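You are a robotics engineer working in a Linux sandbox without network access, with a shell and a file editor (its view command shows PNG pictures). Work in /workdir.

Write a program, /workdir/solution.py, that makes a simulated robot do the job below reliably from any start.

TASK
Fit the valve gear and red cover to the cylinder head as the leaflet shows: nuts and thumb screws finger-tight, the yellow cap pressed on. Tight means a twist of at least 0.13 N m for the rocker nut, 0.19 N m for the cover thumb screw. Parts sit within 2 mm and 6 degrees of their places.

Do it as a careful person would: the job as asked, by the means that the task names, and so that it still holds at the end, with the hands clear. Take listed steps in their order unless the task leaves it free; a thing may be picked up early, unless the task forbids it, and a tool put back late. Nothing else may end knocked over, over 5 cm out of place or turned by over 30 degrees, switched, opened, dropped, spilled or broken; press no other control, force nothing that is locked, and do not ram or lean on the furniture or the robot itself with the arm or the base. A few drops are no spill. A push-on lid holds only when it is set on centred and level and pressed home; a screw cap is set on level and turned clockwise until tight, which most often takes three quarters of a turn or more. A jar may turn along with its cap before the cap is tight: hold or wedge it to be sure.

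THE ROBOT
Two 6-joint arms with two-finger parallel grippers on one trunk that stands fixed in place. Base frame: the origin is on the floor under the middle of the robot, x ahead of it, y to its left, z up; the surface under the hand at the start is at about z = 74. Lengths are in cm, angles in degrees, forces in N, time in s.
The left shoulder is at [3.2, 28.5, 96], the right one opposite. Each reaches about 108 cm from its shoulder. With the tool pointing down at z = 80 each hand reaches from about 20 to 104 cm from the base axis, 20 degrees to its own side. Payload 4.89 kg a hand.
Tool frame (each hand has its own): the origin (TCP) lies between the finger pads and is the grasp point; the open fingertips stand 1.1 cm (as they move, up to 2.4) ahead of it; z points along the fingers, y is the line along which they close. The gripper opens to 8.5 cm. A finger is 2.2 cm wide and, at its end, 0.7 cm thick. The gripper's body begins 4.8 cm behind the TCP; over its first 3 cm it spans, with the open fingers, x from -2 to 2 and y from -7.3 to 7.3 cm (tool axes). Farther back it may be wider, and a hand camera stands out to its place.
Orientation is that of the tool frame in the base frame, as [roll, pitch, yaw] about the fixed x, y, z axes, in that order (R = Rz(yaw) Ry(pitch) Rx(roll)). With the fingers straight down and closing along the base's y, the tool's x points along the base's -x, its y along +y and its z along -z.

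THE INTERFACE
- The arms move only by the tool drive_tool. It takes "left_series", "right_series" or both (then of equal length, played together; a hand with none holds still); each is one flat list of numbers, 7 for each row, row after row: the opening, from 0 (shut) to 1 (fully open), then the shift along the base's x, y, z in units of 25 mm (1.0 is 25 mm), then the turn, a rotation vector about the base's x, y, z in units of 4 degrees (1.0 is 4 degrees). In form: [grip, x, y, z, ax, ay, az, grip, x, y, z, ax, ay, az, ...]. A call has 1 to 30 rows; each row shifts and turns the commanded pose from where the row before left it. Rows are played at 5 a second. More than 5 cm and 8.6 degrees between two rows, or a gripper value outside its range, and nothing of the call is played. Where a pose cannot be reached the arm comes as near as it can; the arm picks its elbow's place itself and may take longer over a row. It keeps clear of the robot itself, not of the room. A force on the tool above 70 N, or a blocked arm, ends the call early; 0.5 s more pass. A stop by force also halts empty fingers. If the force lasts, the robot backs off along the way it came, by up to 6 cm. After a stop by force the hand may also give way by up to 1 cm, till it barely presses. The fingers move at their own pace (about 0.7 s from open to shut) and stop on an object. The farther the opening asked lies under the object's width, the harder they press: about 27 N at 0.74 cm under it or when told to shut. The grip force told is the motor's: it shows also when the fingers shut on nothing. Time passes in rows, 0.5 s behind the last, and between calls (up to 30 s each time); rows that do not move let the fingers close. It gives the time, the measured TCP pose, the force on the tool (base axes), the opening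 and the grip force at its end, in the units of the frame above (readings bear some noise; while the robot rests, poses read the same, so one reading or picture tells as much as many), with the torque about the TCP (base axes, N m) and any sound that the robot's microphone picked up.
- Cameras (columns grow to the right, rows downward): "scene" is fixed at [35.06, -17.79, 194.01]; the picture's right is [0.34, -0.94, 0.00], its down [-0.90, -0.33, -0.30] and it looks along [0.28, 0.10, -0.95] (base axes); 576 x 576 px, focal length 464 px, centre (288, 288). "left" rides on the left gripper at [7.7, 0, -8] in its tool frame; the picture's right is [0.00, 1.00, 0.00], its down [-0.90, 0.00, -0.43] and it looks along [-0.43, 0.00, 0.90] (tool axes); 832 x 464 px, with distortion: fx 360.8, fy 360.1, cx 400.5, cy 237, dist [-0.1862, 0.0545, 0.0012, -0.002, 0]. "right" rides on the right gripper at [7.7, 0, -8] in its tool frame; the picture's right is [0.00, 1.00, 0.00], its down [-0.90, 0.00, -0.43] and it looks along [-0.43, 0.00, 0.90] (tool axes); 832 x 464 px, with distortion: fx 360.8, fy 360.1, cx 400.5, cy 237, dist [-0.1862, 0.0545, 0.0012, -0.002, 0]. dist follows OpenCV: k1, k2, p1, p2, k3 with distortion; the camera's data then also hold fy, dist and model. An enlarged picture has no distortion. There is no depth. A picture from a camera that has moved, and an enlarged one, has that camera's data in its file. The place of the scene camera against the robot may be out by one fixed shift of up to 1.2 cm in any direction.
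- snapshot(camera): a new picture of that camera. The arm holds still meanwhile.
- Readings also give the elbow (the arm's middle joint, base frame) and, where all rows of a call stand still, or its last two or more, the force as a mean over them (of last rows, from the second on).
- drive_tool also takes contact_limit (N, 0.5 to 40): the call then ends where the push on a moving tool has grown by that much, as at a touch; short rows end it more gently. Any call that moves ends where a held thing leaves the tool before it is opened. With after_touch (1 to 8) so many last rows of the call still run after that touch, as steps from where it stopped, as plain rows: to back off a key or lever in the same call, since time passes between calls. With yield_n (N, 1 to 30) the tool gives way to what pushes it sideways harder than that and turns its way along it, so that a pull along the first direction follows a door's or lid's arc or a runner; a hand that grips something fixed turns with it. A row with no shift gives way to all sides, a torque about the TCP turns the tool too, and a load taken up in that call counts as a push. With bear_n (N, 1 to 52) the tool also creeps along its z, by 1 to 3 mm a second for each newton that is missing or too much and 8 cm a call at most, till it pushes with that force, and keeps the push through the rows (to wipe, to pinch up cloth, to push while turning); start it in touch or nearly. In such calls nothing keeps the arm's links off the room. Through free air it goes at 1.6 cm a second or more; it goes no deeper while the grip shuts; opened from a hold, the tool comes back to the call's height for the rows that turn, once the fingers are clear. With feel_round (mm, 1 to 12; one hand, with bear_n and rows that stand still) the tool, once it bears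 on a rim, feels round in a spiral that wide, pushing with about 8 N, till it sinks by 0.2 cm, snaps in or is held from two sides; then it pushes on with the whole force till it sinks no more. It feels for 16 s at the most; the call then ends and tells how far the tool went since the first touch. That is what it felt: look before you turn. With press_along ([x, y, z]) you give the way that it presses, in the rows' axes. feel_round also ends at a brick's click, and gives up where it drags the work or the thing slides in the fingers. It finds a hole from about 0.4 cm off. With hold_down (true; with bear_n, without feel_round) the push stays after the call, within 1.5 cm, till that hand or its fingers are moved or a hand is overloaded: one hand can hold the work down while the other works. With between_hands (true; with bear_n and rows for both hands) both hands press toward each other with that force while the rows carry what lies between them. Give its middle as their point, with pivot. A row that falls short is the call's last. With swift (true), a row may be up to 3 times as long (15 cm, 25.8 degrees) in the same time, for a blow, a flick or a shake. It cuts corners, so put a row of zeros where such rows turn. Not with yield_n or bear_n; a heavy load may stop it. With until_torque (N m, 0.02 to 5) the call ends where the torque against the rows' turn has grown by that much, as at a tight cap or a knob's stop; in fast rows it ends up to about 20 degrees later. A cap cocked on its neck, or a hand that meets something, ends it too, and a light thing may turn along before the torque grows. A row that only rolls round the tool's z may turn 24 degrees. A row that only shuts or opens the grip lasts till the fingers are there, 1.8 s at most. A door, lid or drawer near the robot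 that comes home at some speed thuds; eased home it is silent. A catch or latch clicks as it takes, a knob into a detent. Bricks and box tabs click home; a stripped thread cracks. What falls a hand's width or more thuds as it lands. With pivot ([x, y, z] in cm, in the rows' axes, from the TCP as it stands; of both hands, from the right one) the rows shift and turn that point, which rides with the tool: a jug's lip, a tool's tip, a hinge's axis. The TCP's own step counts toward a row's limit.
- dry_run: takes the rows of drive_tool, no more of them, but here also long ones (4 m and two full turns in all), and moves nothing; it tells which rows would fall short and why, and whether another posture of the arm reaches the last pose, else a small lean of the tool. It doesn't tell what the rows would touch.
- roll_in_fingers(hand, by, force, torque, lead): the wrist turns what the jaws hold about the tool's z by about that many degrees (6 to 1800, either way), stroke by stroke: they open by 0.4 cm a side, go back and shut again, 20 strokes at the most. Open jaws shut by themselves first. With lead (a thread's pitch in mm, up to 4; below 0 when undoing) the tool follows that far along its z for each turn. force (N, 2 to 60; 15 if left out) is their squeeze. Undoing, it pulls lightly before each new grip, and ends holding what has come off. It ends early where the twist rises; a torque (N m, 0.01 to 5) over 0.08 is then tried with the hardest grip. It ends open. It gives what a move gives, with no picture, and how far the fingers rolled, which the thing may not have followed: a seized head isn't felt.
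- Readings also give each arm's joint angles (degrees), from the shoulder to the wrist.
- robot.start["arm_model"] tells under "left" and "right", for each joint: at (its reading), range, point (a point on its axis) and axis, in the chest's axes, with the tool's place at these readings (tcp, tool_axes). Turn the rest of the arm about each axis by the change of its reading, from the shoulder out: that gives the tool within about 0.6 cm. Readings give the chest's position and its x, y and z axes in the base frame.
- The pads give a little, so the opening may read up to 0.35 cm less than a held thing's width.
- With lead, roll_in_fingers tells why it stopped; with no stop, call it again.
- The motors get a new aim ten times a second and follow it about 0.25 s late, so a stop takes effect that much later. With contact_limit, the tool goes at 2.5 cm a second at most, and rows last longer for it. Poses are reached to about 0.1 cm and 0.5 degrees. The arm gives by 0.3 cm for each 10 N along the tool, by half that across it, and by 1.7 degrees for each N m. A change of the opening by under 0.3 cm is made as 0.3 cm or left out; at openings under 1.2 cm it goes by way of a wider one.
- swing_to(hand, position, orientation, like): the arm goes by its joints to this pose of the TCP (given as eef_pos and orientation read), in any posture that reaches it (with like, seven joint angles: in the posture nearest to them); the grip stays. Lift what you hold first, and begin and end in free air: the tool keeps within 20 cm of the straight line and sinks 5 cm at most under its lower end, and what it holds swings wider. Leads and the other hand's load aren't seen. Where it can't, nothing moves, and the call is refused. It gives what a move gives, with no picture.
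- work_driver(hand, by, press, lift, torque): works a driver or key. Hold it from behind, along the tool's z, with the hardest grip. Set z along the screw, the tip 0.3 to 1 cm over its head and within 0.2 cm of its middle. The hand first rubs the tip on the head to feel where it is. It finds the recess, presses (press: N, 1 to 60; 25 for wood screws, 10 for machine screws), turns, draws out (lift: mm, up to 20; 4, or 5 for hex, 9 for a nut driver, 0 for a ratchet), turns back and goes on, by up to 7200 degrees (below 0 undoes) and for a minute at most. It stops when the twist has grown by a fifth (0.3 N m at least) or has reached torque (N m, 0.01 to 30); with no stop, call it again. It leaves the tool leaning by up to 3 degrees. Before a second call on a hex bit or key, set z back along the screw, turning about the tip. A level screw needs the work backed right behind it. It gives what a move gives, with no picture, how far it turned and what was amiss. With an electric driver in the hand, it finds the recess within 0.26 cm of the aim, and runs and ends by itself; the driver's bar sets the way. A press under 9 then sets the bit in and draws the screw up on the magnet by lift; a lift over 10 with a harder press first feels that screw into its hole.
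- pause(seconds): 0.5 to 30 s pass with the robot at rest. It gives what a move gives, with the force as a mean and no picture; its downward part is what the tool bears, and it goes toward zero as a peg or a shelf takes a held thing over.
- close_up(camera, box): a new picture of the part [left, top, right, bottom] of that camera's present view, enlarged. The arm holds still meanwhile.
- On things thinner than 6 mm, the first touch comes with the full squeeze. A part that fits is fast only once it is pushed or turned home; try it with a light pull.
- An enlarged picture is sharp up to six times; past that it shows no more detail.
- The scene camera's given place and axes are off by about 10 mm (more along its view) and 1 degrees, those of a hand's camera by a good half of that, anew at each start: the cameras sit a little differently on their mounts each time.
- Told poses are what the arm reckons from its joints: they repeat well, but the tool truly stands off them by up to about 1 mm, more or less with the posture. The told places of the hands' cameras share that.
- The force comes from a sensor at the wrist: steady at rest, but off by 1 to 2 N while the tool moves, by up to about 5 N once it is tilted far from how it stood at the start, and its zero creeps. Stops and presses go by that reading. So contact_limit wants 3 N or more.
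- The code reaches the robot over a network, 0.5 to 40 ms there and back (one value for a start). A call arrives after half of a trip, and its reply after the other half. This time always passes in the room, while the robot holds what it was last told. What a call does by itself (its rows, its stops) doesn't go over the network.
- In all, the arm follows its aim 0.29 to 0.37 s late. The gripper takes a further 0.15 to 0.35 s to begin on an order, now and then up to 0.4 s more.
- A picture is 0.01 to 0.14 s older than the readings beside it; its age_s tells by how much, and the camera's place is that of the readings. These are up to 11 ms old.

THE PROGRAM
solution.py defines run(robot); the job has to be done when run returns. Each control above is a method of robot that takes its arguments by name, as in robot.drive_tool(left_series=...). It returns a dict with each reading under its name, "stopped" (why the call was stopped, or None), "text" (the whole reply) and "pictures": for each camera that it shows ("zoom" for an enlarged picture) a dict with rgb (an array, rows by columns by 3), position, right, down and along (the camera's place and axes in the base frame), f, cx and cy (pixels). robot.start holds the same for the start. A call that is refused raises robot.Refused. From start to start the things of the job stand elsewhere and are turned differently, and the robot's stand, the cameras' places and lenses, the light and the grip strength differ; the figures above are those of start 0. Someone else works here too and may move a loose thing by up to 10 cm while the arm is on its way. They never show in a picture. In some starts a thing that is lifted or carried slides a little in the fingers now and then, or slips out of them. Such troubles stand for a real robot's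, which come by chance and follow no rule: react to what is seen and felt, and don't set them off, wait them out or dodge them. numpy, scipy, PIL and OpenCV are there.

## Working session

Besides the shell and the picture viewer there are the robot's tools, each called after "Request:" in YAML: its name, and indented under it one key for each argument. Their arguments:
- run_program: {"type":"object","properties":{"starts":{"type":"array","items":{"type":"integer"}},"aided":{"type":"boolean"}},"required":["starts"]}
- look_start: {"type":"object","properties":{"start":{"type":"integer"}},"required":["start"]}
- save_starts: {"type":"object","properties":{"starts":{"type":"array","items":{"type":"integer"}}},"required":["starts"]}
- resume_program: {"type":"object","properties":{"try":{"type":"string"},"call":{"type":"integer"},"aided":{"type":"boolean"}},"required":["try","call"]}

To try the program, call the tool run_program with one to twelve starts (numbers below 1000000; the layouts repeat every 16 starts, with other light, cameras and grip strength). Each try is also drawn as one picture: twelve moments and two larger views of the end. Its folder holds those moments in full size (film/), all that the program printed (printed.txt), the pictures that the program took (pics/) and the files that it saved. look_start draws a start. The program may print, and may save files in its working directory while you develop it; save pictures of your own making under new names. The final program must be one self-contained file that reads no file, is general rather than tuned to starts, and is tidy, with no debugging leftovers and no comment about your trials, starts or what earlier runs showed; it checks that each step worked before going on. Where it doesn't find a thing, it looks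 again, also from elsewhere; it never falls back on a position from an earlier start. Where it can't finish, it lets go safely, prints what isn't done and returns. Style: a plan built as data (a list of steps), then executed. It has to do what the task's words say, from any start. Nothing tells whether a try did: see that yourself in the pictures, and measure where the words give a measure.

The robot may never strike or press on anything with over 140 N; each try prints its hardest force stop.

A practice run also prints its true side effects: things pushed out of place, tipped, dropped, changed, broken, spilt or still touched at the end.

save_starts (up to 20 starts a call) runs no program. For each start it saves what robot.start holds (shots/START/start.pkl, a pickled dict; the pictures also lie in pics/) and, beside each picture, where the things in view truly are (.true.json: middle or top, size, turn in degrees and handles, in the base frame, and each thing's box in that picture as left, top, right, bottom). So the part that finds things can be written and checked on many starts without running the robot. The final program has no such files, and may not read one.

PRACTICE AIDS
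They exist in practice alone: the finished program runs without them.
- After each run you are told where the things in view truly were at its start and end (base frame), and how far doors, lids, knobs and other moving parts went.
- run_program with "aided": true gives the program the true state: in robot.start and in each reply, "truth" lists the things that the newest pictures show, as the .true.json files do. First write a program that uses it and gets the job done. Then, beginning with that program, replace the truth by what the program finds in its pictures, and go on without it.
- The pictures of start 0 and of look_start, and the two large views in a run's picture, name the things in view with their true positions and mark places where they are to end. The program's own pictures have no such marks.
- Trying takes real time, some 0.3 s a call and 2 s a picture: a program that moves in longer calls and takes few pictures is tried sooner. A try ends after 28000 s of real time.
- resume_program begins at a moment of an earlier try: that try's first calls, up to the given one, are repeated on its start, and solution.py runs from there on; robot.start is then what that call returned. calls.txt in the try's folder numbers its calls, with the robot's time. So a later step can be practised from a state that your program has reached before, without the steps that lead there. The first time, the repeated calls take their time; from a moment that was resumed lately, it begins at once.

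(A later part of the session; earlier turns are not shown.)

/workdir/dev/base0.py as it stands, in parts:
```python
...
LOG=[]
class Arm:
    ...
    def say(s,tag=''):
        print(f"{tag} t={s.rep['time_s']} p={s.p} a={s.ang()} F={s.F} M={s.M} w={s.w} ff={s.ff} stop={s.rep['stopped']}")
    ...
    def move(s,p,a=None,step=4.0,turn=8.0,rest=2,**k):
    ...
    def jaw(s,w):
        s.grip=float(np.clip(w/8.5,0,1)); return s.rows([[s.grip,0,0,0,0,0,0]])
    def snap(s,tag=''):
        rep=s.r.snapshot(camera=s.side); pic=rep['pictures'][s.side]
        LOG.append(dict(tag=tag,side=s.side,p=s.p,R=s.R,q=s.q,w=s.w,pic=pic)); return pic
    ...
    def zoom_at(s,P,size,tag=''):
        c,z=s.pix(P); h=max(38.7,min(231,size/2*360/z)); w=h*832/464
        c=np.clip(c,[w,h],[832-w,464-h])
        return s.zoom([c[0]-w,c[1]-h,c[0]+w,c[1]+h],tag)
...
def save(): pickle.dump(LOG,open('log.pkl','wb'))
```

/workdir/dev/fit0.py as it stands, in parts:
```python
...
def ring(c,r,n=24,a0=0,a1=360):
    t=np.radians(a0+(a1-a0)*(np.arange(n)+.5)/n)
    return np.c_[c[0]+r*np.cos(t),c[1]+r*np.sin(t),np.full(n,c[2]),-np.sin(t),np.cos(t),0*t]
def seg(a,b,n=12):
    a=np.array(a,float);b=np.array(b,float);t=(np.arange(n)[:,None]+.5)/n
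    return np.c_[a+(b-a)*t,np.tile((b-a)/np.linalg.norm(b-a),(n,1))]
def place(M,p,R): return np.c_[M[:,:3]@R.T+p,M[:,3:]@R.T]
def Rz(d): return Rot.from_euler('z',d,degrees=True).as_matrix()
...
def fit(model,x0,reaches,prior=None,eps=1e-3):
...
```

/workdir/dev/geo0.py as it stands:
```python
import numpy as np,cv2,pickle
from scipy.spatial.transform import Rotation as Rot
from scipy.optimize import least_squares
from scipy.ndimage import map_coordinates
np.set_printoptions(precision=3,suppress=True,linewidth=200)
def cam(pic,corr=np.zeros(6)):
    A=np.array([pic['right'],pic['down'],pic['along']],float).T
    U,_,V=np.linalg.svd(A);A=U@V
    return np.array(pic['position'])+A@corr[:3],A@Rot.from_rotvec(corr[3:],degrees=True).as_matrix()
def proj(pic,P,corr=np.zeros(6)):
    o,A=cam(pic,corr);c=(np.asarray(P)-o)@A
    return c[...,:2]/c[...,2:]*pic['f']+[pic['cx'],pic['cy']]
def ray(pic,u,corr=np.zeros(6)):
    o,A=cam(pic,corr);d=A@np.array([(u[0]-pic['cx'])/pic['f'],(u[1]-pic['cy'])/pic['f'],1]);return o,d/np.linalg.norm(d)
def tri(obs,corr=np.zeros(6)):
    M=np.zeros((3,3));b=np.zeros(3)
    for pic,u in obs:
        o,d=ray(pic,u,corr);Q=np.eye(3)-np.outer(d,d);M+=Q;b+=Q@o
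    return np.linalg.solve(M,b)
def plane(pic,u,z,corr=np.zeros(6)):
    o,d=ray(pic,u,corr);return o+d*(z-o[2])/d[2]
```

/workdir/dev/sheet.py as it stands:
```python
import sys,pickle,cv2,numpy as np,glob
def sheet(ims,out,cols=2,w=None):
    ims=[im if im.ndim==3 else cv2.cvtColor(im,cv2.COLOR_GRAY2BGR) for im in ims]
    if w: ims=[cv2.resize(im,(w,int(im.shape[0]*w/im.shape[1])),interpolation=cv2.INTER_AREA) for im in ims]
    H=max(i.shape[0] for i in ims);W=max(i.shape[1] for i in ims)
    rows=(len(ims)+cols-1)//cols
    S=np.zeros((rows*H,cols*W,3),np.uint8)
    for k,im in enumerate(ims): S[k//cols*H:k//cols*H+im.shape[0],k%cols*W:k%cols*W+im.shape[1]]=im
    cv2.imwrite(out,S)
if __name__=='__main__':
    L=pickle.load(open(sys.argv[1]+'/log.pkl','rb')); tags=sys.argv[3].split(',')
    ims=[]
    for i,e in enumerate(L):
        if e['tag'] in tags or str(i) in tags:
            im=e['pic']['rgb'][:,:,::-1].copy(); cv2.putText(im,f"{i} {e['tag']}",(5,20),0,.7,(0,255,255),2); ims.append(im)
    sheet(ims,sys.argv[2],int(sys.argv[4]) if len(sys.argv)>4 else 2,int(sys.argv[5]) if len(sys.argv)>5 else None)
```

Request:
run_program:
  starts: [2,18]
  aided: true

```text
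start 2: the program ran to its end; ended at 123 s after 112 calls; force stops 0; side effects: none; picture: runs/008_start2/film.png
truly, at the start (base frame, cm): pushrod middle [78.0, 41.0, 78.2], turned -90.0 degrees; rocker arm middle [80.5, 11.7, 74.7], turned -167.0 degrees; pivot collar middle [72.0, 41.1, 74.5], turned 80.0 degrees; pushrod middle [78.0, 37.0, 78.2], turned -90.0 degrees; rocker arm middle [89.7, 31.0, 74.7], turned -65.0 degrees; pivot collar middle [53.0, 15.6, 74.5], turned -124.0 degrees; pushrod middle [78.0, 33.0, 78.2], turned -90.0 degrees; rocker arm middle [58.5, 24.3, 74.7], turned -37.0 degrees; pivot collar middle [62.7, 35.3, 74.5], turned 145.0 degrees; pushrod middle [78.0, 29.0, 78.2], turned -90.0 degrees; rocker arm middle [80.1, -4.0, 74.7], turned 29.0 degrees; pivot collar middle [52.6, -8.9, 74.5], turned 53.0 degrees; rocker cover middle [66.0, -35.1, 78.9], turned -170.0 degrees; rocker nut middle [48.3, 14.6, 74.7], turned -34.0 degrees; rocker nut middle [55.7, -4.0, 74.7], turned -41.0 degrees; rocker nut middle [55.6, 0.1, 74.7], turned -178.0 degrees
truly, at the end (base frame, cm): pushrod middle [78.0, 41.0, 78.2], turned -90.0 degrees; rocker arm middle [80.5, 11.7, 74.7], turned -167.0 degrees; pivot collar middle [72.0, 41.1, 74.5], turned 80.0 degrees; pushrod middle [78.0, 37.0, 78.2], turned -90.0 degrees; rocker arm middle [89.7, 31.0, 74.7], turned -65.0 degrees; pivot collar middle [53.0, 15.6, 74.5], turned -124.0 degrees; pushrod middle [78.0, 33.0, 78.2], turned -90.0 degrees; rocker arm middle [58.5, 24.3, 74.7], turned -37.0 degrees; pivot collar middle [62.7, 35.3, 74.5], turned 145.0 degrees; pushrod middle [78.0, 29.0, 78.2], turned -90.0 degrees; rocker arm middle [80.1, -4.0, 74.7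], turned 29.0 degrees; pivot collar middle [52.6, -8.9, 74.5], turned 53.0 degrees; rocker cover middle [66.0, -35.1, 78.9], turned -170.0 degrees; rocker nut middle [48.3, 14.6, 74.7], turned -34.0 degrees; rocker nut middle [55.7, -4.0, 74.7], turned -41.0 degrees; rocker nut middle [55.6, 0.1, 74.7], turned -178.0 degrees
.01] w=8.51 ff=0.1 stop=None
 t=73.5 p=[63.64  1.77 96.37] a=[0. 0. 0.] F=[ 0.1  0.6 -0.1] M=[-0.08  0.01  0.01] w=8.51 ff=0.1 stop=None
 t=74.8 p=[63.94  1.78 96.56] a=[0. 0. 0.] F=[-0.1  0.3 -0.2] M=[-0.04 -0.01  0.01] w=8.51 ff=0.0 stop=None
 t=76.1 p=[63.16  2.43 96.79] a=[0. 0. 0.] F=[ 0.7  0.1 -0.2] M=[0.   0.07 0.  ] w=8.51 ff=0.0 stop=None
 t=77.5 p=[63.27  2.22 96.04] a=[0. 0. 0.] F=[ 0.4  0.2 -0.1] M=[-0.01  0.06  0.01] w=8.51 ff=0.0 stop=None
 t=78.8 p=[63.4   1.68 96.47] a=[0. 0. 0.] F=[ 0.   0.3 -0.1] M=[-0.05  0.01  0.  ] w=8.51 ff=0.0 stop=None
 t=80.1 p=[63.91  1.78 96.08] a=[0. 0. 0.] F=[0.  0.4 0.5] M=[-0.05 -0.02  0.  ] w=8.51 ff=0.0 stop=None
 t=83.6 p=[67.03 -1.48 96.46] a=[89.9 -0.1  0.2] F=[ 0.3  1.  -0.5] M=[-0.14  0.05  0.  ] w=8.51 ff=0.0 stop=None
 t=86.8 p=[70.43  1.43 96.43] a=[169.9   0.    0.3] F=[0.  0.1 0.3] M=[-0.01 -0.02 -0.01] w=8.51 ff=0.0 stop=None
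 t=91.1 p=[64.49 -0.48 96.63] a=[45.2 -0.2 -0.5] F=[0.7 0.1 0.2] M=[0.   0.09 0.  ] w=8.51 ff=0.0 stop=None
 t=94.6 p=[64.64  4.42 96.52] a=[-44.7   0.   -0.3] F=[ 0.3  0.1 -0.6] M=[-0.02  0.04  0.01] w=8.51 ff=0.1 stop=None
 t=96.9 p=[67.04  5.4  96.51] a=[-90.5  -0.1   0.4] F=[ 0.1  0.2 -0.3] M=[-0.03 -0.02  0.02] w=8.51 ff=0.1 stop=None
 t=100.5 p=[58.33  2.1  94.32] a=[  0.1 -20.   -0.1] F=[ 0.7  1.3 -0.3] M=[-0.17  0.02 -0.09] w=8.51 ff=0.0 stop=None
 t=102.4 p=[66.37  2.04 96.82] a=[ 0.1 10.1 -0.1] F=[ 0.4 -0.2 -0.5] M=[ 0.02  0.07 -0.01] w=8.51 ff=0.1 stop=None
 t=104.3 p=[63.57 -4.58 95.04] a=[ 0.  -0.1 25.1] F=[ 0.2  1.3 -0.5] M=[-0.12  0.03  0.  ] w=8.51 ff=0.1 stop=None
 t=106.8 p=[63.56  8.5  95.03] a=[ -0.1   0.  -25.1] F=[ 0.6 -0.7 -0.5] M=[ 0.07  0.06 -0.04] w=8.51 ff=0.1 stop=None
 t=108.9 p=[ 57.52   2.03 109.07] a=[ 0.1 -0.1  0. ] F=[ 0.3  0.2 -0.4] M=[-0.01  0.03  0.  ] w=8.51 ff=0.0 stop=None
 t=110.5 p=[ 60.52   1.98 102.83] a=[0.1 0.  0. ] F=[-0.1  0.3 -0.1] M=[-0.04 -0.01  0.02] w=8.51 ff=0.0 stop=None
 t=113.2 p=[52.05 -0.04 92.01] a=[0.1 0.  0. ] F=[ 0.3  0.4 -0.6] M=[-0.04  0.04  0.  ] w=8.51 ff=0.1 stop=None
 t=115.2 p=[52.05 -0.04 92.01] a=[0.1 0.  0. ] F=[ 0.4  0.5 -0.5] M=[-0.05  0.05  0.  ] w=6.04 ff=0.0 stop=None
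 t=116.5 p=[52.05 -0.04 92.01] a=[0.1 0.  0. ] F=[ 0.3  0.4 -0.3] M=[-0.04  0.04 -0.01] w=4.03 ff=0.1 stop=None
 t=117.8 p=[52.05 -0.04 92.01] a=[0.1 0.  0. ] F=[ 0.2  0.7 -0.3] M=[-0.07  0.02  0.  ] w=2.05 ff=0.1 stop=None
 t=119.1 p=[52.05 -0.04 92.01] a=[0.1 0.  0. ] F=[ 0.4  0.6 -0.3] M=[-0.06  0.06  0.  ] w=0.0 ff=23.5 stop=None

start 18: the program ran to its end; ended at 121 s after 112 calls; force stops 0; side effects: none; picture: runs/008_start18/film.png
truly, at the start (base frame, cm): pushrod middle [78.0, 41.0, 78.2], turned -90.0 degrees; rocker arm middle [80.5, 11.7, 74.7], turned -167.0 degrees; pivot collar middle [72.0, 41.0, 74.5], turned 80.0 degrees; pushrod middle [78.0, 37.0, 78.2], turned -90.0 degrees; rocker arm middle [89.7, 31.0, 74.7], turned -65.0 degrees; pivot collar middle [53.0, 15.6, 74.5], turned -124.0 degrees; pushrod middle [78.0, 33.0, 78.2], turned -90.0 degrees; rocker arm middle [58.5, 24.2, 74.7], turned -37.0 degrees; pivot collar middle [62.7, 35.2, 74.5], turned 145.0 degrees; pushrod middle [78.0, 29.0, 78.2], turned -90.0 degrees; rocker arm middle [80.1, -4.1, 74.7], turned 29.0 degrees; pivot collar middle [52.6, -8.9, 74.5], turned 53.0 degrees; rocker cover middle [66.0, -35.1, 78.9], turned -170.0 degrees; rocker nut middle [48.3, 14.5, 74.7], turned -34.0 degrees; rocker nut middle [55.7, -4.0, 74.7], turned -41.0 degrees; rocker nut middle [55.6, 0.1, 74.7], turned -178.0 degrees
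truly, at the end (base frame, cm): pushrod middle [78.0, 41.0, 78.2], turned -90.0 degrees; rocker arm middle [80.5, 11.7, 74.7], turned -167.0 degrees; pivot collar middle [72.0, 41.0, 74.5], turned 80.0 degrees; pushrod middle [78.0, 37.0, 78.2], turned -90.0 degrees; rocker arm middle [89.7, 31.0, 74.7], turned -65.0 degrees; pivot collar middle [53.0, 15.6, 74.5], turned -124.0 degrees; pushrod middle [78.0, 33.0, 78.2], turned -90.0 degrees; rocker arm middle [58.5, 24.2, 74.7], turned -37.0 degrees; pivot collar middle [62.7, 35.2, 74.5], turned 145.0 degrees; pushrod middle [78.0, 29.0, 78.2], turned -90.0 degrees; rocker arm middle [80.1, -4.1, 74.7], turned 29.0 degrees; pivot collar middle [52.6, -8.9, 74.5], turned 53.0 degrees; rocker cover middle [66.0, -35.1, 78.9], turned -170.0 degrees; rocker nut middle [48.3, 14.5, 74.7], turned -34.0 degrees; rocker nut middle [55.7, -4.0, 74.7], turned -41.0 degrees; rocker nut middle [55.6, 0.1, 74.7], turned -178.0 degrees
=[63.65  1.83 96.42] a=[ 0.  0. -0.] F=[-0.1  0.1 -0.5] M=[-0.03  0.   -0.03] w=8.52 ff=0.1 stop=None
 t=74.3 p=[63.95  1.72 96.54] a=[ 0.  0. -0.] F=[-0.5 -0.4 -0.5] M=[ 0.05 -0.07 -0.01] w=8.52 ff=0.1 stop=None
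 t=75.6 p=[63.16  2.26 96.77] a=[0.  0.  0.1] F=[ 0.1 -0.6 -0.7] M=[ 0.09  0.02 -0.01] w=8.52 ff=0.0 stop=None
 t=76.9 p=[63.27  2.41 96.03] a=[ 0.  0. -0.] F=[-0.2 -0.2 -0.6] M=[ 0.02 -0.03 -0.01] w=8.52 ff=0.0 stop=None
 t=78.2 p=[63.35  1.61 96.5 ] a=[ 0.  0. -0.] F=[ 0.2 -0.2 -0.6] M=[ 0.01  0.02 -0.01] w=8.52 ff=0.1 stop=None
 t=79.5 p=[63.82  1.74 95.98] a=[ 0.  0. -0.] F=[-0.7 -0.2 -0.4] M=[ 0.03 -0.08 -0.01] w=8.52 ff=0.0 stop=None
 t=83.0 p=[67.11 -1.54 96.5 ] a=[90.  -0.1  0.2] F=[ 0.   0.3 -0.3] M=[-0.05  0.    0.  ] w=8.52 ff=0.1 stop=None
 t=86.0 p=[70.4   1.31 96.49] a=[170.   -0.2   0.2] F=[-0.1 -0.2 -0.4] M=[ 0.03 -0.02 -0.01] w=8.52 ff=0.1 stop=None
 t=90.3 p=[64.64 -0.41 96.48] a=[44.9 -0.1 -0. ] F=[ 0.2 -0.7 -0.6] M=[0.11 0.04 0.  ] w=8.52 ff=0.0 stop=None
 t=93.8 p=[64.52  4.42 96.47] a=[-45.   -0.1   0.1] F=[ 0.  -0.8 -0.7] M=[ 0.12 -0.01 -0.02] w=8.52 ff=0.0 stop=None
 t=96.1 p=[67.07  5.4  96.43] a=[-89.8  -0.1   0. ] F=[-0.5 -0.4 -0.8] M=[ 0.04 -0.08  0.  ] w=8.52 ff=0.0 stop=None
 t=99.6 p=[58.41  2.04 94.43] a=[  0.  -20.3   0.1] F=[ 0.9 -1.1 -0.3] M=[0.12 0.11 0.03] w=8.52 ff=0.0 stop=None
 t=101.5 p=[66.33  2.04 96.82] a=[ 0.1 10.5  0. ] F=[-0.5 -0.5 -0.6] M=[ 0.08 -0.04 -0.04] w=8.52 ff=0.0 stop=None
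 t=103.4 p=[63.51 -4.52 95.04] a=[ 0.1 -0.1 25.1] F=[0.9 0.1 0.5] M=[-0.09  0.13  0.03] w=8.52 ff=0.0 stop=None
 t=105.9 p=[63.6   8.6  95.04] a=[  0.   0. -25.] F=[-0.5 -1.5 -1.3] M=[ 0.17 -0.07  0.  ] w=8.52 ff=0.1 stop=None
 t=108.0 p=[ 57.6    1.93 109.15] a=[ 0.1 -0.1 -0.2] F=[ 0.1 -0.4 -0.6] M=[ 0.05  0.02 -0.01] w=8.52 ff=0.1 stop=None
 t=109.4 p=[ 60.56   2.06 102.81] a=[ 0.1 -0.1  0. ] F=[ 0.1  0.  -0.5] M=[ 0.    0.03 -0.01] w=8.52 ff=0.0 stop=None
 t=112.2 p=[51.95 -0.03 92.05] a=[ 0.1 -0.1  0. ] F=[-0.3 -0.4 -0.6] M=[ 0.06 -0.02  0.  ] w=8.52 ff=0.1 stop=None
 t=113.6 p=[51.95 -0.03 92.05] a=[ 0.1 -0.1  0. ] F=[ 0.1  0.  -0.4] M=[ 0.01  0.04 -0.01] w=6.04 ff=0.0 stop=None
 t=114.9 p=[51.95 -0.03 92.05] a=[ 0.1 -0.1  0. ] F=[-0.1 -0.1 -0.4] M=[ 0.02  0.01 -0.01] w=4.04 ff=0.0 stop=None
 t=116.4 p=[51.95 -0.03 92.05] a=[ 0.1 -0.1  0. ] F=[-0.4 -0.3 -0.4] M=[ 0.04 -0.03 -0.01] w=2.04 ff=0.0 stop=None
 t=117.7 p=[51.95 -0.03 92.05] a=[ 0.1 -0.1  0. ] F=[-0.2 -0.3 -0.4] M=[ 0.05  0.   -0.01] w=0.0 ff=23.0 stop=None
```

```bash
cd /workdir; ls runs; d=$(ls -d runs/* | tail -1); python3 dev/sheet.py $d view/a.png fing 3 555
```

```text
002_start0
003_start2
004_start2
006_start2
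007_start2
008_start18
008_start2
```

View /workdir/view/a.png

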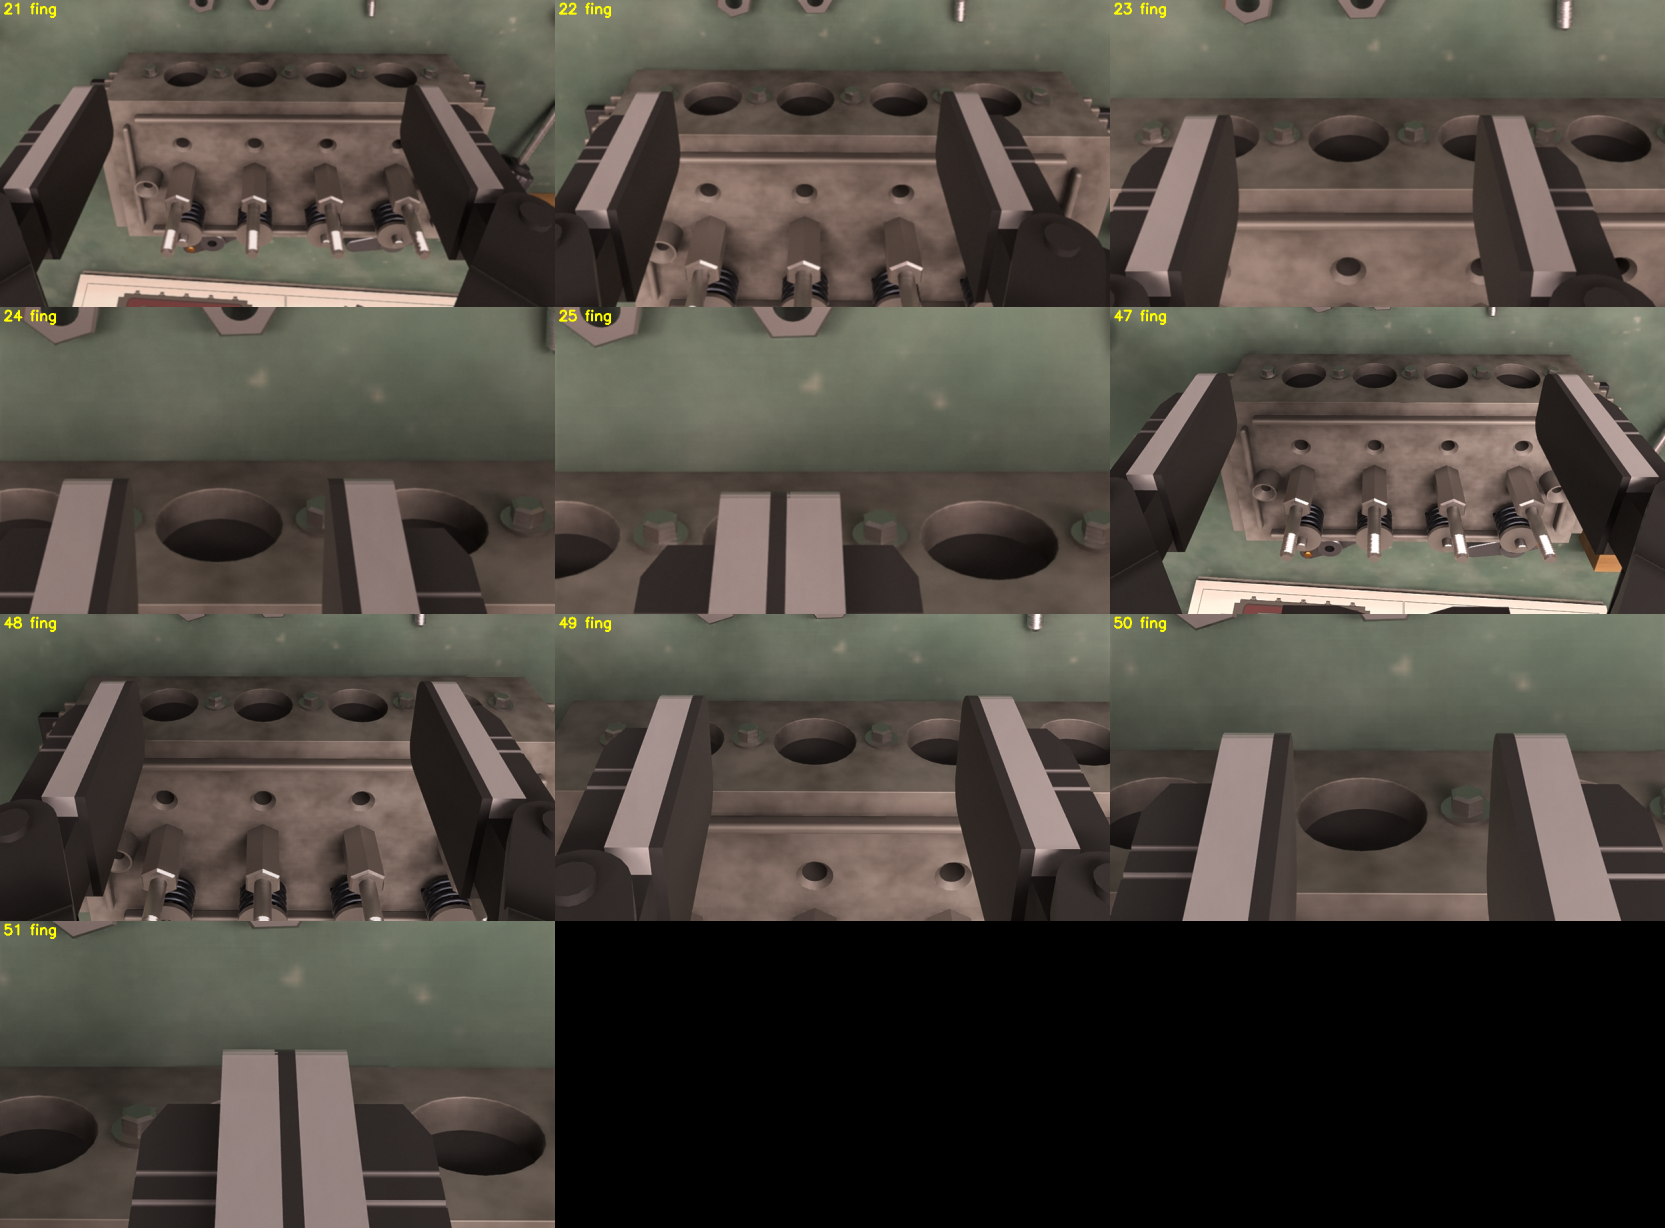

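```bash
cd /workdir; cat >> dev/fit0.py <<'EOF'
def headmodel():
    M=[]
    for k in(-1.5,-.5,.5,1.5):
        y=k*4.8
        M+=[ring([-2.8,y,0],.635),ring([-2.8,y,-.19],.428,16),ring([-.4,y,5.84],.34,16),ring([3.2,y,2.165],1.255,32),ring([3.2,y,2.67],.313,12)]
    for s in(-1,1):
        M+=[ring([0,s*9.6,1.21],.805),ring([0,s*9.6,1.21],.683),ring([0,s*9.6,.81],.307,12),seg([s*6.403,-11,0],[s*6.403,11,0],40),seg([-6,s*12,0],[6,s*12,0],24)]
    return np.vstack(M)
EOF
cat > dev/t4.py <<'EOF'
import sys;sys.path.insert(0,'dev')
from fit0 import *
A0=np.array([[0,1,0],[-.9026,0,-.4305],[-.4305,0,.9026]]).T
M0=headmodel()
for run in('008_start2','008_start18'):
  L=pickle.load(open(f'runs/{run}/log.pkl','rb'))
  for side in('left','right'):
    E=[e for e in L if e['side']==side and e['tag']!='fing']
    def model(x):
        M=place(M0,x[6:9],Rz(x[9]));return [(e['pic'],x[:6],M) for e in E[9:]]
    x,r,g=fit(model,np.r_[np.zeros(6),67,2,79.7,0],[30,30,20,20,12,12,8,6,4,3,3,2,2])
    print(run,side,x,np.median(abs(r[g>10])))
    M=place(M0,x[6:9],Rz(x[9]))
    for e in E:
        y,r,g=fit(lambda y:[(e['pic'],x[:6],place(M0,y[:3],Rot.from_rotvec(y[3:],degrees=True).as_matrix()))],np.r_[x[6:9],0,0,x[9]],[4,3,2,2,1.5])
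        o,A=cam(e['pic']);d=o-e['p']-A@A0.T@[7.7,0,-8]
        if run=='008_start2' or e['tag']=='big':print(e['tag'],'head dev',y-np.r_[x[6:9],0,0,x[9]],'cam-eef',d,'%.2f'%np.median(abs(r[g>10])))
EOF
python3 dev/t4.py
```

```text
008_start2 left [ 0.272  0.12  -0.43   0.001 -0.317 -0.001 66.955  1.993 79.724 -0.058] 0.35765049143730665
small head dev [-0.012 -0.011 -0.    -0.034  0.097 -0.028] cam-eef [ 0.005  0.008 -0.025] 0.15
small head dev [-0.019  0.019  0.01  -0.017  0.039 -0.01 ] cam-eef [-0.001 -0.    -0.041] 0.15
small head dev [-0.01   0.005  0.003 -0.021  0.061 -0.021] cam-eef [-0.014 -0.009 -0.033] 0.17
small head dev [-0.005  0.016  0.018 -0.019  0.061  0.014] cam-eef [ 0.007  0.014 -0.033] 0.16
small head dev [ 0.001  0.011 -0.007 -0.003  0.05  -0.007] cam-eef [-0.001  0.001 -0.051] 0.15
small head dev [-0.013 -0.003 -0.011 -0.016  0.08  -0.011] cam-eef [-0.012 -0.018 -0.052] 0.14
small head dev [-0.015  0.01   0.022 -0.01  -0.008 -0.006] cam-eef [-0.031  0.012 -0.021] 0.12
small head dev [-0.01  -0.002  0.006 -0.024  0.056 -0.016] cam-eef [-0.012 -0.01  -0.022] 0.13
small head dev [-0.016  0.017  0.01  -0.029  0.064 -0.025] cam-eef [-0.031  0.03  -0.031] 0.15
small head dev [-0.016  0.013  0.017 -0.025  0.061 -0.001] cam-eef [-0.032  0.012  0.008] 0.16
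big head dev [-0.013 -0.021 -0.016  0.025  0.224  0.009] cam-eef [-0.027 -0.025 -0.036] 0.14
big head dev [-0.001 -0.002 -0.026  0.165  0.064  0.034] cam-eef [ 0.001 -0.012 -0.057] 0.21
big head dev [ 0.009  0.007 -0.016 -0.049  0.202 -0.028] cam-eef [-0.005  0.017 -0.048] 0.15
big head dev [ 0.     0.001  0.007  0.129 -0.041  0.024] cam-eef [-0.031  0.004  0.006] 0.18
big head dev [-0.004 -0.001  0.002  0.253 -0.136  0.001] cam-eef [-0.026  0.015 -0.026] 0.13
big head dev [-0.023 -0.022  0.031 -0.004 -0.195 -0.048] cam-eef [-0.021 -0.011 -0.008] 0.21
big head dev [ 0.006 -0.012 -0.003  0.019  0.048  0.   ] cam-eef [-0.013 -0.02  -0.044] 0.16
big head dev [ 0.013 -0.01   0.047  0.04  -0.004  0.019] cam-eef [-0.01   0.022 -0.008] 0.17
big head dev [-0.029  0.001 -0.024 -0.019  0.077  0.001] cam-eef [-0.006 -0.018 -0.051] 0.15
big head dev [-0.001  0.004 -0.005 -0.005  0.092 -0.016] cam-eef [-0.016  0.03  -0.067] 0.16
big head dev [ 0.006 -0.01  -0.003  0.006  0.04  -0.02 ] cam-eef [-0.015  0.014 -0.035] 0.16
008_start2 right [-0.264  0.802  0.075  0.115 -0.582 -0.328 67.006  1.931 79.913  0.266] 0.38397889128426776
small head dev [-0.012 -0.019 -0.003 -0.005  0.078 -0.027] cam-eef [-0.094 -0.121  0.056] 0.19
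small head dev [-0.016 -0.008  0.012  0.009  0.077 -0.019] cam-eef [-0.082 -0.112  0.058] 0.19
small head dev [-0.029 -0.003 -0.    -0.013  0.069 -0.034] cam-eef [-0.112 -0.085  0.058] 0.20
small head dev [-0.003 -0.024  0.017  0.012  0.098 -0.013] cam-eef [-0.08  -0.133  0.069] 0.19
small head dev [-0.005 -0.024 -0.007 -0.006  0.078 -0.028] cam-eef [-0.079 -0.113  0.05 ] 0.18
small head dev [-0.002 -0.006 -0.002  0.017  0.114 -0.023] cam-eef [-0.064 -0.11   0.065] 0.19
small head dev [-0.014 -0.009  0.004  0.01   0.074 -0.032] cam-eef [-0.088 -0.121  0.071] 0.17
small head dev [-0.009 -0.017 -0.014 -0.008  0.06  -0.02 ] cam-eef [-0.072 -0.103  0.058] 0.18
small head dev [-0.011  0.005  0.013  0.021  0.075 -0.027] cam-eef [-0.101 -0.091  0.059] 0.18
small head dev [-0.001  0.003  0.001  0.034  0.082 -0.01 ] cam-eef [-0.09  -0.108  0.039] 0.18
big head dev [ 0.004  0.01  -0.009  0.181 -0.124 -0.027] cam-eef [-0.02  -0.16   0.049] 0.15
big head dev [-0.009 -0.011 -0.021  0.188 -0.127 -0.   ] cam-eef [ 0.013 -0.121  0.034] 0.19
big head dev [-0.012 -0.    -0.008  0.096  0.017  0.005] cam-eef [-0.058 -0.149  0.044] 0.18
big head dev [-0.033  0.005 -0.036  0.014  0.154 -0.031] cam-eef [-0.08 -0.06  0.03] 0.17
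big head dev [-0.01   0.012 -0.07   0.071  0.143 -0.022] cam-eef [-0.031 -0.012  0.031] 0.13
big head dev [-0.02  -0.     0.024 -0.098 -0.042 -0.081] cam-eef [-0.046 -0.103  0.04 ] 0.23
big head dev [ 0.007  0.002 -0.001  0.042  0.082  0.005] cam-eef [-0.077 -0.11   0.087] 0.18
big head dev [ 0.026 -0.021  0.024  0.072 -0.095 -0.022] cam-eef [-0.085 -0.087  0.076] 0.21
big head dev [-0.032 -0.036 -0.012 -0.015  0.251 -0.104] cam-eef [-0.096 -0.147  0.065] 0.18
big head dev [-0.01  -0.003 -0.002 -0.011  0.183 -0.021] cam-eef [-0.086 -0.133  0.084] 0.20
big head dev [ 0.007  0.003  0.018  0.     0.107 -0.032] cam-eef [-0.068 -0.108  0.062] 0.20
008_start18 left [-0.004 -0.313 -0.469  0.281  0.207  0.549 66.996  1.958 79.776 -0.052] 0.40770720079477263
big head dev [-0.01  -0.021 -0.014 -0.084  0.066  0.005] cam-eef [-0.036 -0.047 -0.033] 0.16
big head dev [ 0.015 -0.002 -0.018 -0.07  -0.099  0.013] cam-eef [-0.016 -0.006 -0.047] 0.20
big head dev [ 0.001 -0.005  0.009 -0.047  0.204 -0.022] cam-eef [-0.023 -0.037 -0.023] 0.19
big head dev [-0.019 -0.011 -0.004  0.01   0.135  0.018] cam-eef [-0.039 -0.031 -0.036] 0.20
big head dev [ 0.002  0.031 -0.013  0.035 -0.006  0.001] cam-eef [-0.01   0.015 -0.036] 0.14
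big head dev [ 0.    -0.008  0.032  0.009  0.043  0.041] cam-eef [ 0.032 -0.023 -0.044] 0.21
big head dev [-0.002  0.004 -0.005 -0.056  0.233 -0.007] cam-eef [-0.011 -0.027 -0.045] 0.20
big head dev [-0.027 -0.004 -0.016  0.003  0.201  0.088] cam-eef [-0.019  0.009 -0.043] 0.19
big head dev [ 0.029  0.017  0.016 -0.028  0.149 -0.036] cam-eef [ 0.026 -0.026 -0.02 ] 0.17
big head dev [-0.003  0.004  0.013 -0.016  0.202  0.019] cam-eef [ 0.038 -0.018 -0.003] 0.22
big head dev [-0.028 -0.007  0.005 -0.044  0.192  0.005] cam-eef [-0.014 -0.023 -0.025] 0.22
008_start18 right [ 0.078 -0.165 -0.825  0.374  0.398 -0.007 67.071  1.89  79.906  0.037] 0.29631256914729187
big head dev [ 0.014  0.022  0.017  0.08  -0.02   0.008] cam-eef [ 0.054 -0.071  0.088] 0.13
big head dev [-0.002 -0.005 -0.003  0.044 -0.109  0.01 ] cam-eef [ 0.035 -0.114  0.057] 0.20
big head dev [-0.022  0.005  0.01   0.059  0.11   0.052] cam-eef [ 0.031 -0.095  0.101] 0.16
big head dev [ 0.004 -0.009  0.005 -0.022  0.182 -0.009] cam-eef [ 0.063 -0.117  0.094] 0.14
big head dev [ 0.006  0.015 -0.004  0.001  0.06   0.007] cam-eef [ 0.064 -0.098  0.097] 0.12
big head dev [-0.04   0.005  0.022 -0.001 -0.072  0.012] cam-eef [ 0.044 -0.094  0.091] 0.23
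big head dev [ 0.    -0.015  0.011  0.007  0.226  0.003] cam-eef [ 0.06  -0.114  0.089] 0.15
big head dev [-0.014  0.002 -0.003  0.044  0.12   0.103] cam-eef [ 0.078 -0.09   0.06 ] 0.19
big head dev [-0.003 -0.006  0.014 -0.016  0.14  -0.051] cam-eef [ 0.077 -0.14   0.081] 0.17
big head dev [-0.011  0.001  0.025 -0.001  0.162  0.02 ] cam-eef [ 0.059 -0.107  0.078] 0.19
big head dev [-0.002 -0.002  0.003  0.025  0.155  0.025] cam-eef [ 0.086 -0.105  0.065] 0.17
```

```bash
cd /workdir; cat > dev/t5.py <<'EOF'
import sys;sys.path.insert(0,'dev')
from fit0 import *
from sheet import sheet
A0=np.array([[0,1,0],[-.9026,0,-.4305],[-.4305,0,.9026]]).T
CAL={('008_start2','left'):[0.272,0.12,-0.43,0.001,-0.317,-0.001],('008_start2','right'):[-0.264,0.802,0.075,0.115,-0.582,-0.328],('008_start18','left'):[-0.004,-0.313,-0.469,0.281,0.207,0.549],('008_start18','right'):[0.078,-0.165,-0.825,0.374,0.398,-0.007]}
ims=[]
for (run,side),c in CAL.items():
  L=pickle.load(open(f'runs/{run}/log.pkl','rb'));c=np.array(c)
  for e in L:
    if e['side']==side and e['tag']=='fing':
        pic=dict(e['pic']);pic['position']=[7.7,0,-8];pic['right'],pic['down'],pic['along']=A0.T
        def model(x):
            M=[]
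            for s in(-1,1):
                a,b=x[3]+s*x[0],x[3]+s*(x[0]+x[1])
                M+=[seg([1.1,a,x[2]-.4],[1.1,a,x[2]-3.2],20),seg([1.1,b,x[2]-.4],[1.1,b,x[2]-3.2],20),seg([1.1,a,x[2]],[1.1,b,x[2]],6)]
            return [(pic,c,np.vstack(M))]
        w=e['w'];x,r,g=fit(model,[w/2+.17,.52,np.interp(w,[0,2,4,6,8.5],[2.35,2.35,2.2,1.85,1.1]),0],[20,14,10,6,4,3,2,2],prior=np.array([1,.003,1,1]))
        print(run,side,w,x,x[0]-w/2,np.median(abs(r[g>10])))
EOF
python3 dev/t5.py
cat > dev/e5.py <<'EOF'
def run(robot):
    L=Arm(robot,'left'); R=Arm(robot,'right')
    L.move([55,12,100],0)
    R.move([55,-22,108],90); R.move([55,-12,108],(90,-55,0)); R.say()
    for yaw,ws in((0,(2.5,)),(90,(8.5,4,2.5,0))):
        L.move([55,12,100],yaw)
        for w in ws:
            L.jaw(w); L.say(); R.zoom_at([55,12,107],26,'grip'); LOG[-1]['other']=(L.p,L.R,L.w)
    L.move([55,12,100],0); L.jaw(2.5); R.zoom_at([55,12,118],50,'grip');LOG[-1]['other']=(L.p,L.R,L.w)
    R.move([50,-40,108],0)
    for P,a in(([60,5,112],(0,-10)),([70,40,108],(-40,-15))):
        L.move(P,a); L.snap('leaf')
    save()
EOF
cat dev/base0.py dev/e5.py > solution.py
```

```text
008_start2 left 8.51 [4.422 0.518 0.685 0.046] 0.1668621087837856 0.15641809021407366
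008_start2 left 6.04 [3.171 0.516 1.487 0.047] 0.15119399507450204 0.18288117211882465
008_start2 left 4.03 [2.173 0.514 1.852 0.047] 0.15824989064007378 0.2683213505705652
008_start2 left 2.05 [1.174 0.511 2.4   0.046] 0.14876233004478512 0.5210072443501516
008_start2 left 0.0 [0.071 0.519 2.397 0.025] 0.07121692251835238 0.3113017985738042
008_start2 right 8.51 [4.359 0.516 0.619 0.03 ] 0.104027829668774 0.3834262270381328
008_start2 right 6.04 [3.127 0.516 1.395 0.018] 0.1067203628822746 0.5068500300784695
008_start2 right 4.03 [2.141 0.515 1.716 0.012] 0.1264474258654169 0.8138478297585452
008_start2 right 2.05 [1.153 0.514 2.43  0.007] 0.12789652830968734 1.2267496142553798
008_start2 right 0.0 [ 0.052  0.52   2.402 -0.002] 0.05166008379903228 0.18734797129399486
008_start18 left 8.52 [4.408 0.516 0.687 0.008] 0.14761573151590746 0.36064756647223356
008_start18 left 6.04 [3.162 0.514 1.481 0.011] 0.14228230394782315 0.42414797810594995
008_start18 left 4.04 [2.167 0.512 2.325 0.012] 0.146528929962622 0.5578396558738562
008_start18 left 2.04 [1.175 0.52  2.266 0.013] 0.15528650418271583 0.05822573597445507
008_start18 left 0.0 [ 0.08   0.52   2.326 -0.   ] 0.07962514794361354 0.007179428310427987
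008_start18 right 8.52 [ 4.404  0.517  0.665 -0.   ] 0.143924616958361 0.22371485253529858
008_start18 right 6.04 [3.159 0.515 1.461 0.   ] 0.13889237209392435 0.3039182547819337
008_start18 right 4.04 [2.164 0.512 1.813 0.001] 0.14351198816456368 0.38175430945892025
008_start18 right 2.04 [1.165 0.516 2.595 0.004] 0.145078484655347 0.978916049388776
008_start18 right 0.0 [ 0.069  0.52   2.59  -0.022] 0.069005069442105 0.12334355392784602
```

Request:
run_program:
  starts: [2]
  aided: true

```text
start 2: the program ran to its end; ended at 35 s after 23 calls; force stops 0; side effects: none; picture: runs/009_start2/film.png
truly, at the start (base frame, cm): pushrod middle [78.0, 41.0, 78.2], turned -90.0 degrees; rocker arm middle [80.5, 11.7, 74.7], turned -167.0 degrees; pivot collar middle [72.0, 41.1, 74.5], turned 80.0 degrees; pushrod middle [78.0, 37.0, 78.2], turned -90.0 degrees; rocker arm middle [89.7, 31.0, 74.7], turned -65.0 degrees; pivot collar middle [53.0, 15.6, 74.5], turned -124.0 degrees; pushrod middle [78.0, 33.0, 78.2], turned -90.0 degrees; rocker arm middle [58.5, 24.3, 74.7], turned -37.0 degrees; pivot collar middle [62.7, 35.3, 74.5], turned 145.0 degrees; pushrod middle [78.0, 29.0, 78.2], turned -90.0 degrees; rocker arm middle [80.1, -4.0, 74.7], turned 29.0 degrees; pivot collar middle [52.6, -8.9, 74.5], turned 53.0 degrees; rocker cover middle [66.0, -35.1, 78.9], turned -170.0 degrees; rocker nut middle [48.3, 14.6, 74.7], turned -34.0 degrees; rocker nut middle [55.7, -4.0, 74.7], turned -41.0 degrees; rocker nut middle [55.6, 0.1, 74.7], turned -178.0 degrees
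truly, at the end (base frame, cm): pushrod middle [78.0, 41.0, 78.2], turned -90.0 degrees; rocker arm middle [80.5, 11.7, 74.7], turned -167.0 degrees; pivot collar middle [72.0, 41.1, 74.5], turned 80.0 degrees; pushrod middle [78.0, 37.0, 78.2], turned -90.0 degrees; rocker arm middle [89.7, 31.0, 74.7], turned -65.0 degrees; pivot collar middle [53.0, 15.6, 74.5], turned -124.0 degrees; pushrod middle [78.0, 33.0, 78.2], turned -90.0 degrees; rocker arm middle [58.5, 24.3, 74.7], turned -37.0 degrees; pivot collar middle [62.7, 35.3, 74.5], turned 145.0 degrees; pushrod middle [78.0, 29.0, 78.2], turned -90.0 degrees; rocker arm middle [80.1, -4.0, 74.7], turned 29.0 degrees; pivot collar middle [52.6, -8.9, 74.5], turned 53.0 degrees; rocker cover middle [66.0, -35.1, 78.9], turned -170.0 degrees; rocker nut middle [48.3, 14.6, 74.7], turned -34.0 degrees; rocker nut middle [55.7, -4.0, 74.7], turned -41.0 degrees; rocker nut middle [55.6, 0.1, 74.7], turned -178.0 degrees
 t=8.5 p=[ 55.03 -12.14 107.97] a=[ 90.  -55.    0.1] F=[-0.2  1.   0.1] M=[-0.07 -0.05 -0.07] w=8.51 ff=0.0 stop=None
 t=11.2 p=[ 55.03  12.01 100.02] a=[ 0.  0. -0.] F=[-0.3  0.5 -0.2] M=[-0.07 -0.04  0.  ] w=2.51 ff=0.0 stop=None
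 t=16.4 p=[ 55.04  12.01 100.03] a=[89.9  0.   0.1] F=[-0.5  0.3 -0.2] M=[-0.05 -0.06 -0.01] w=8.51 ff=0.1 stop=None
 t=17.9 p=[ 55.04  12.01 100.03] a=[89.9  0.   0.1] F=[-0.6  0.3  0.1] M=[-0.04 -0.08  0.  ] w=3.99 ff=0.0 stop=None
 t=19.2 p=[ 55.03  12.   100.03] a=[89.9  0.   0.1] F=[-0.4  0.4 -0.1] M=[-0.06 -0.05 -0.01] w=2.51 ff=0.0 stop=None
 t=20.8 p=[ 55.04  12.01 100.03] a=[89.9  0.   0.1] F=[-0.8  0.3 -0.2] M=[-0.04 -0.1  -0.01] w=0.0 ff=24.2 stop=None
```

```bash
cd /workdir; d=$(ls -d runs/* | tail -1); python3 dev/sheet.py $d view/a.png grip,leaf 2
```

```text
(no output)
```

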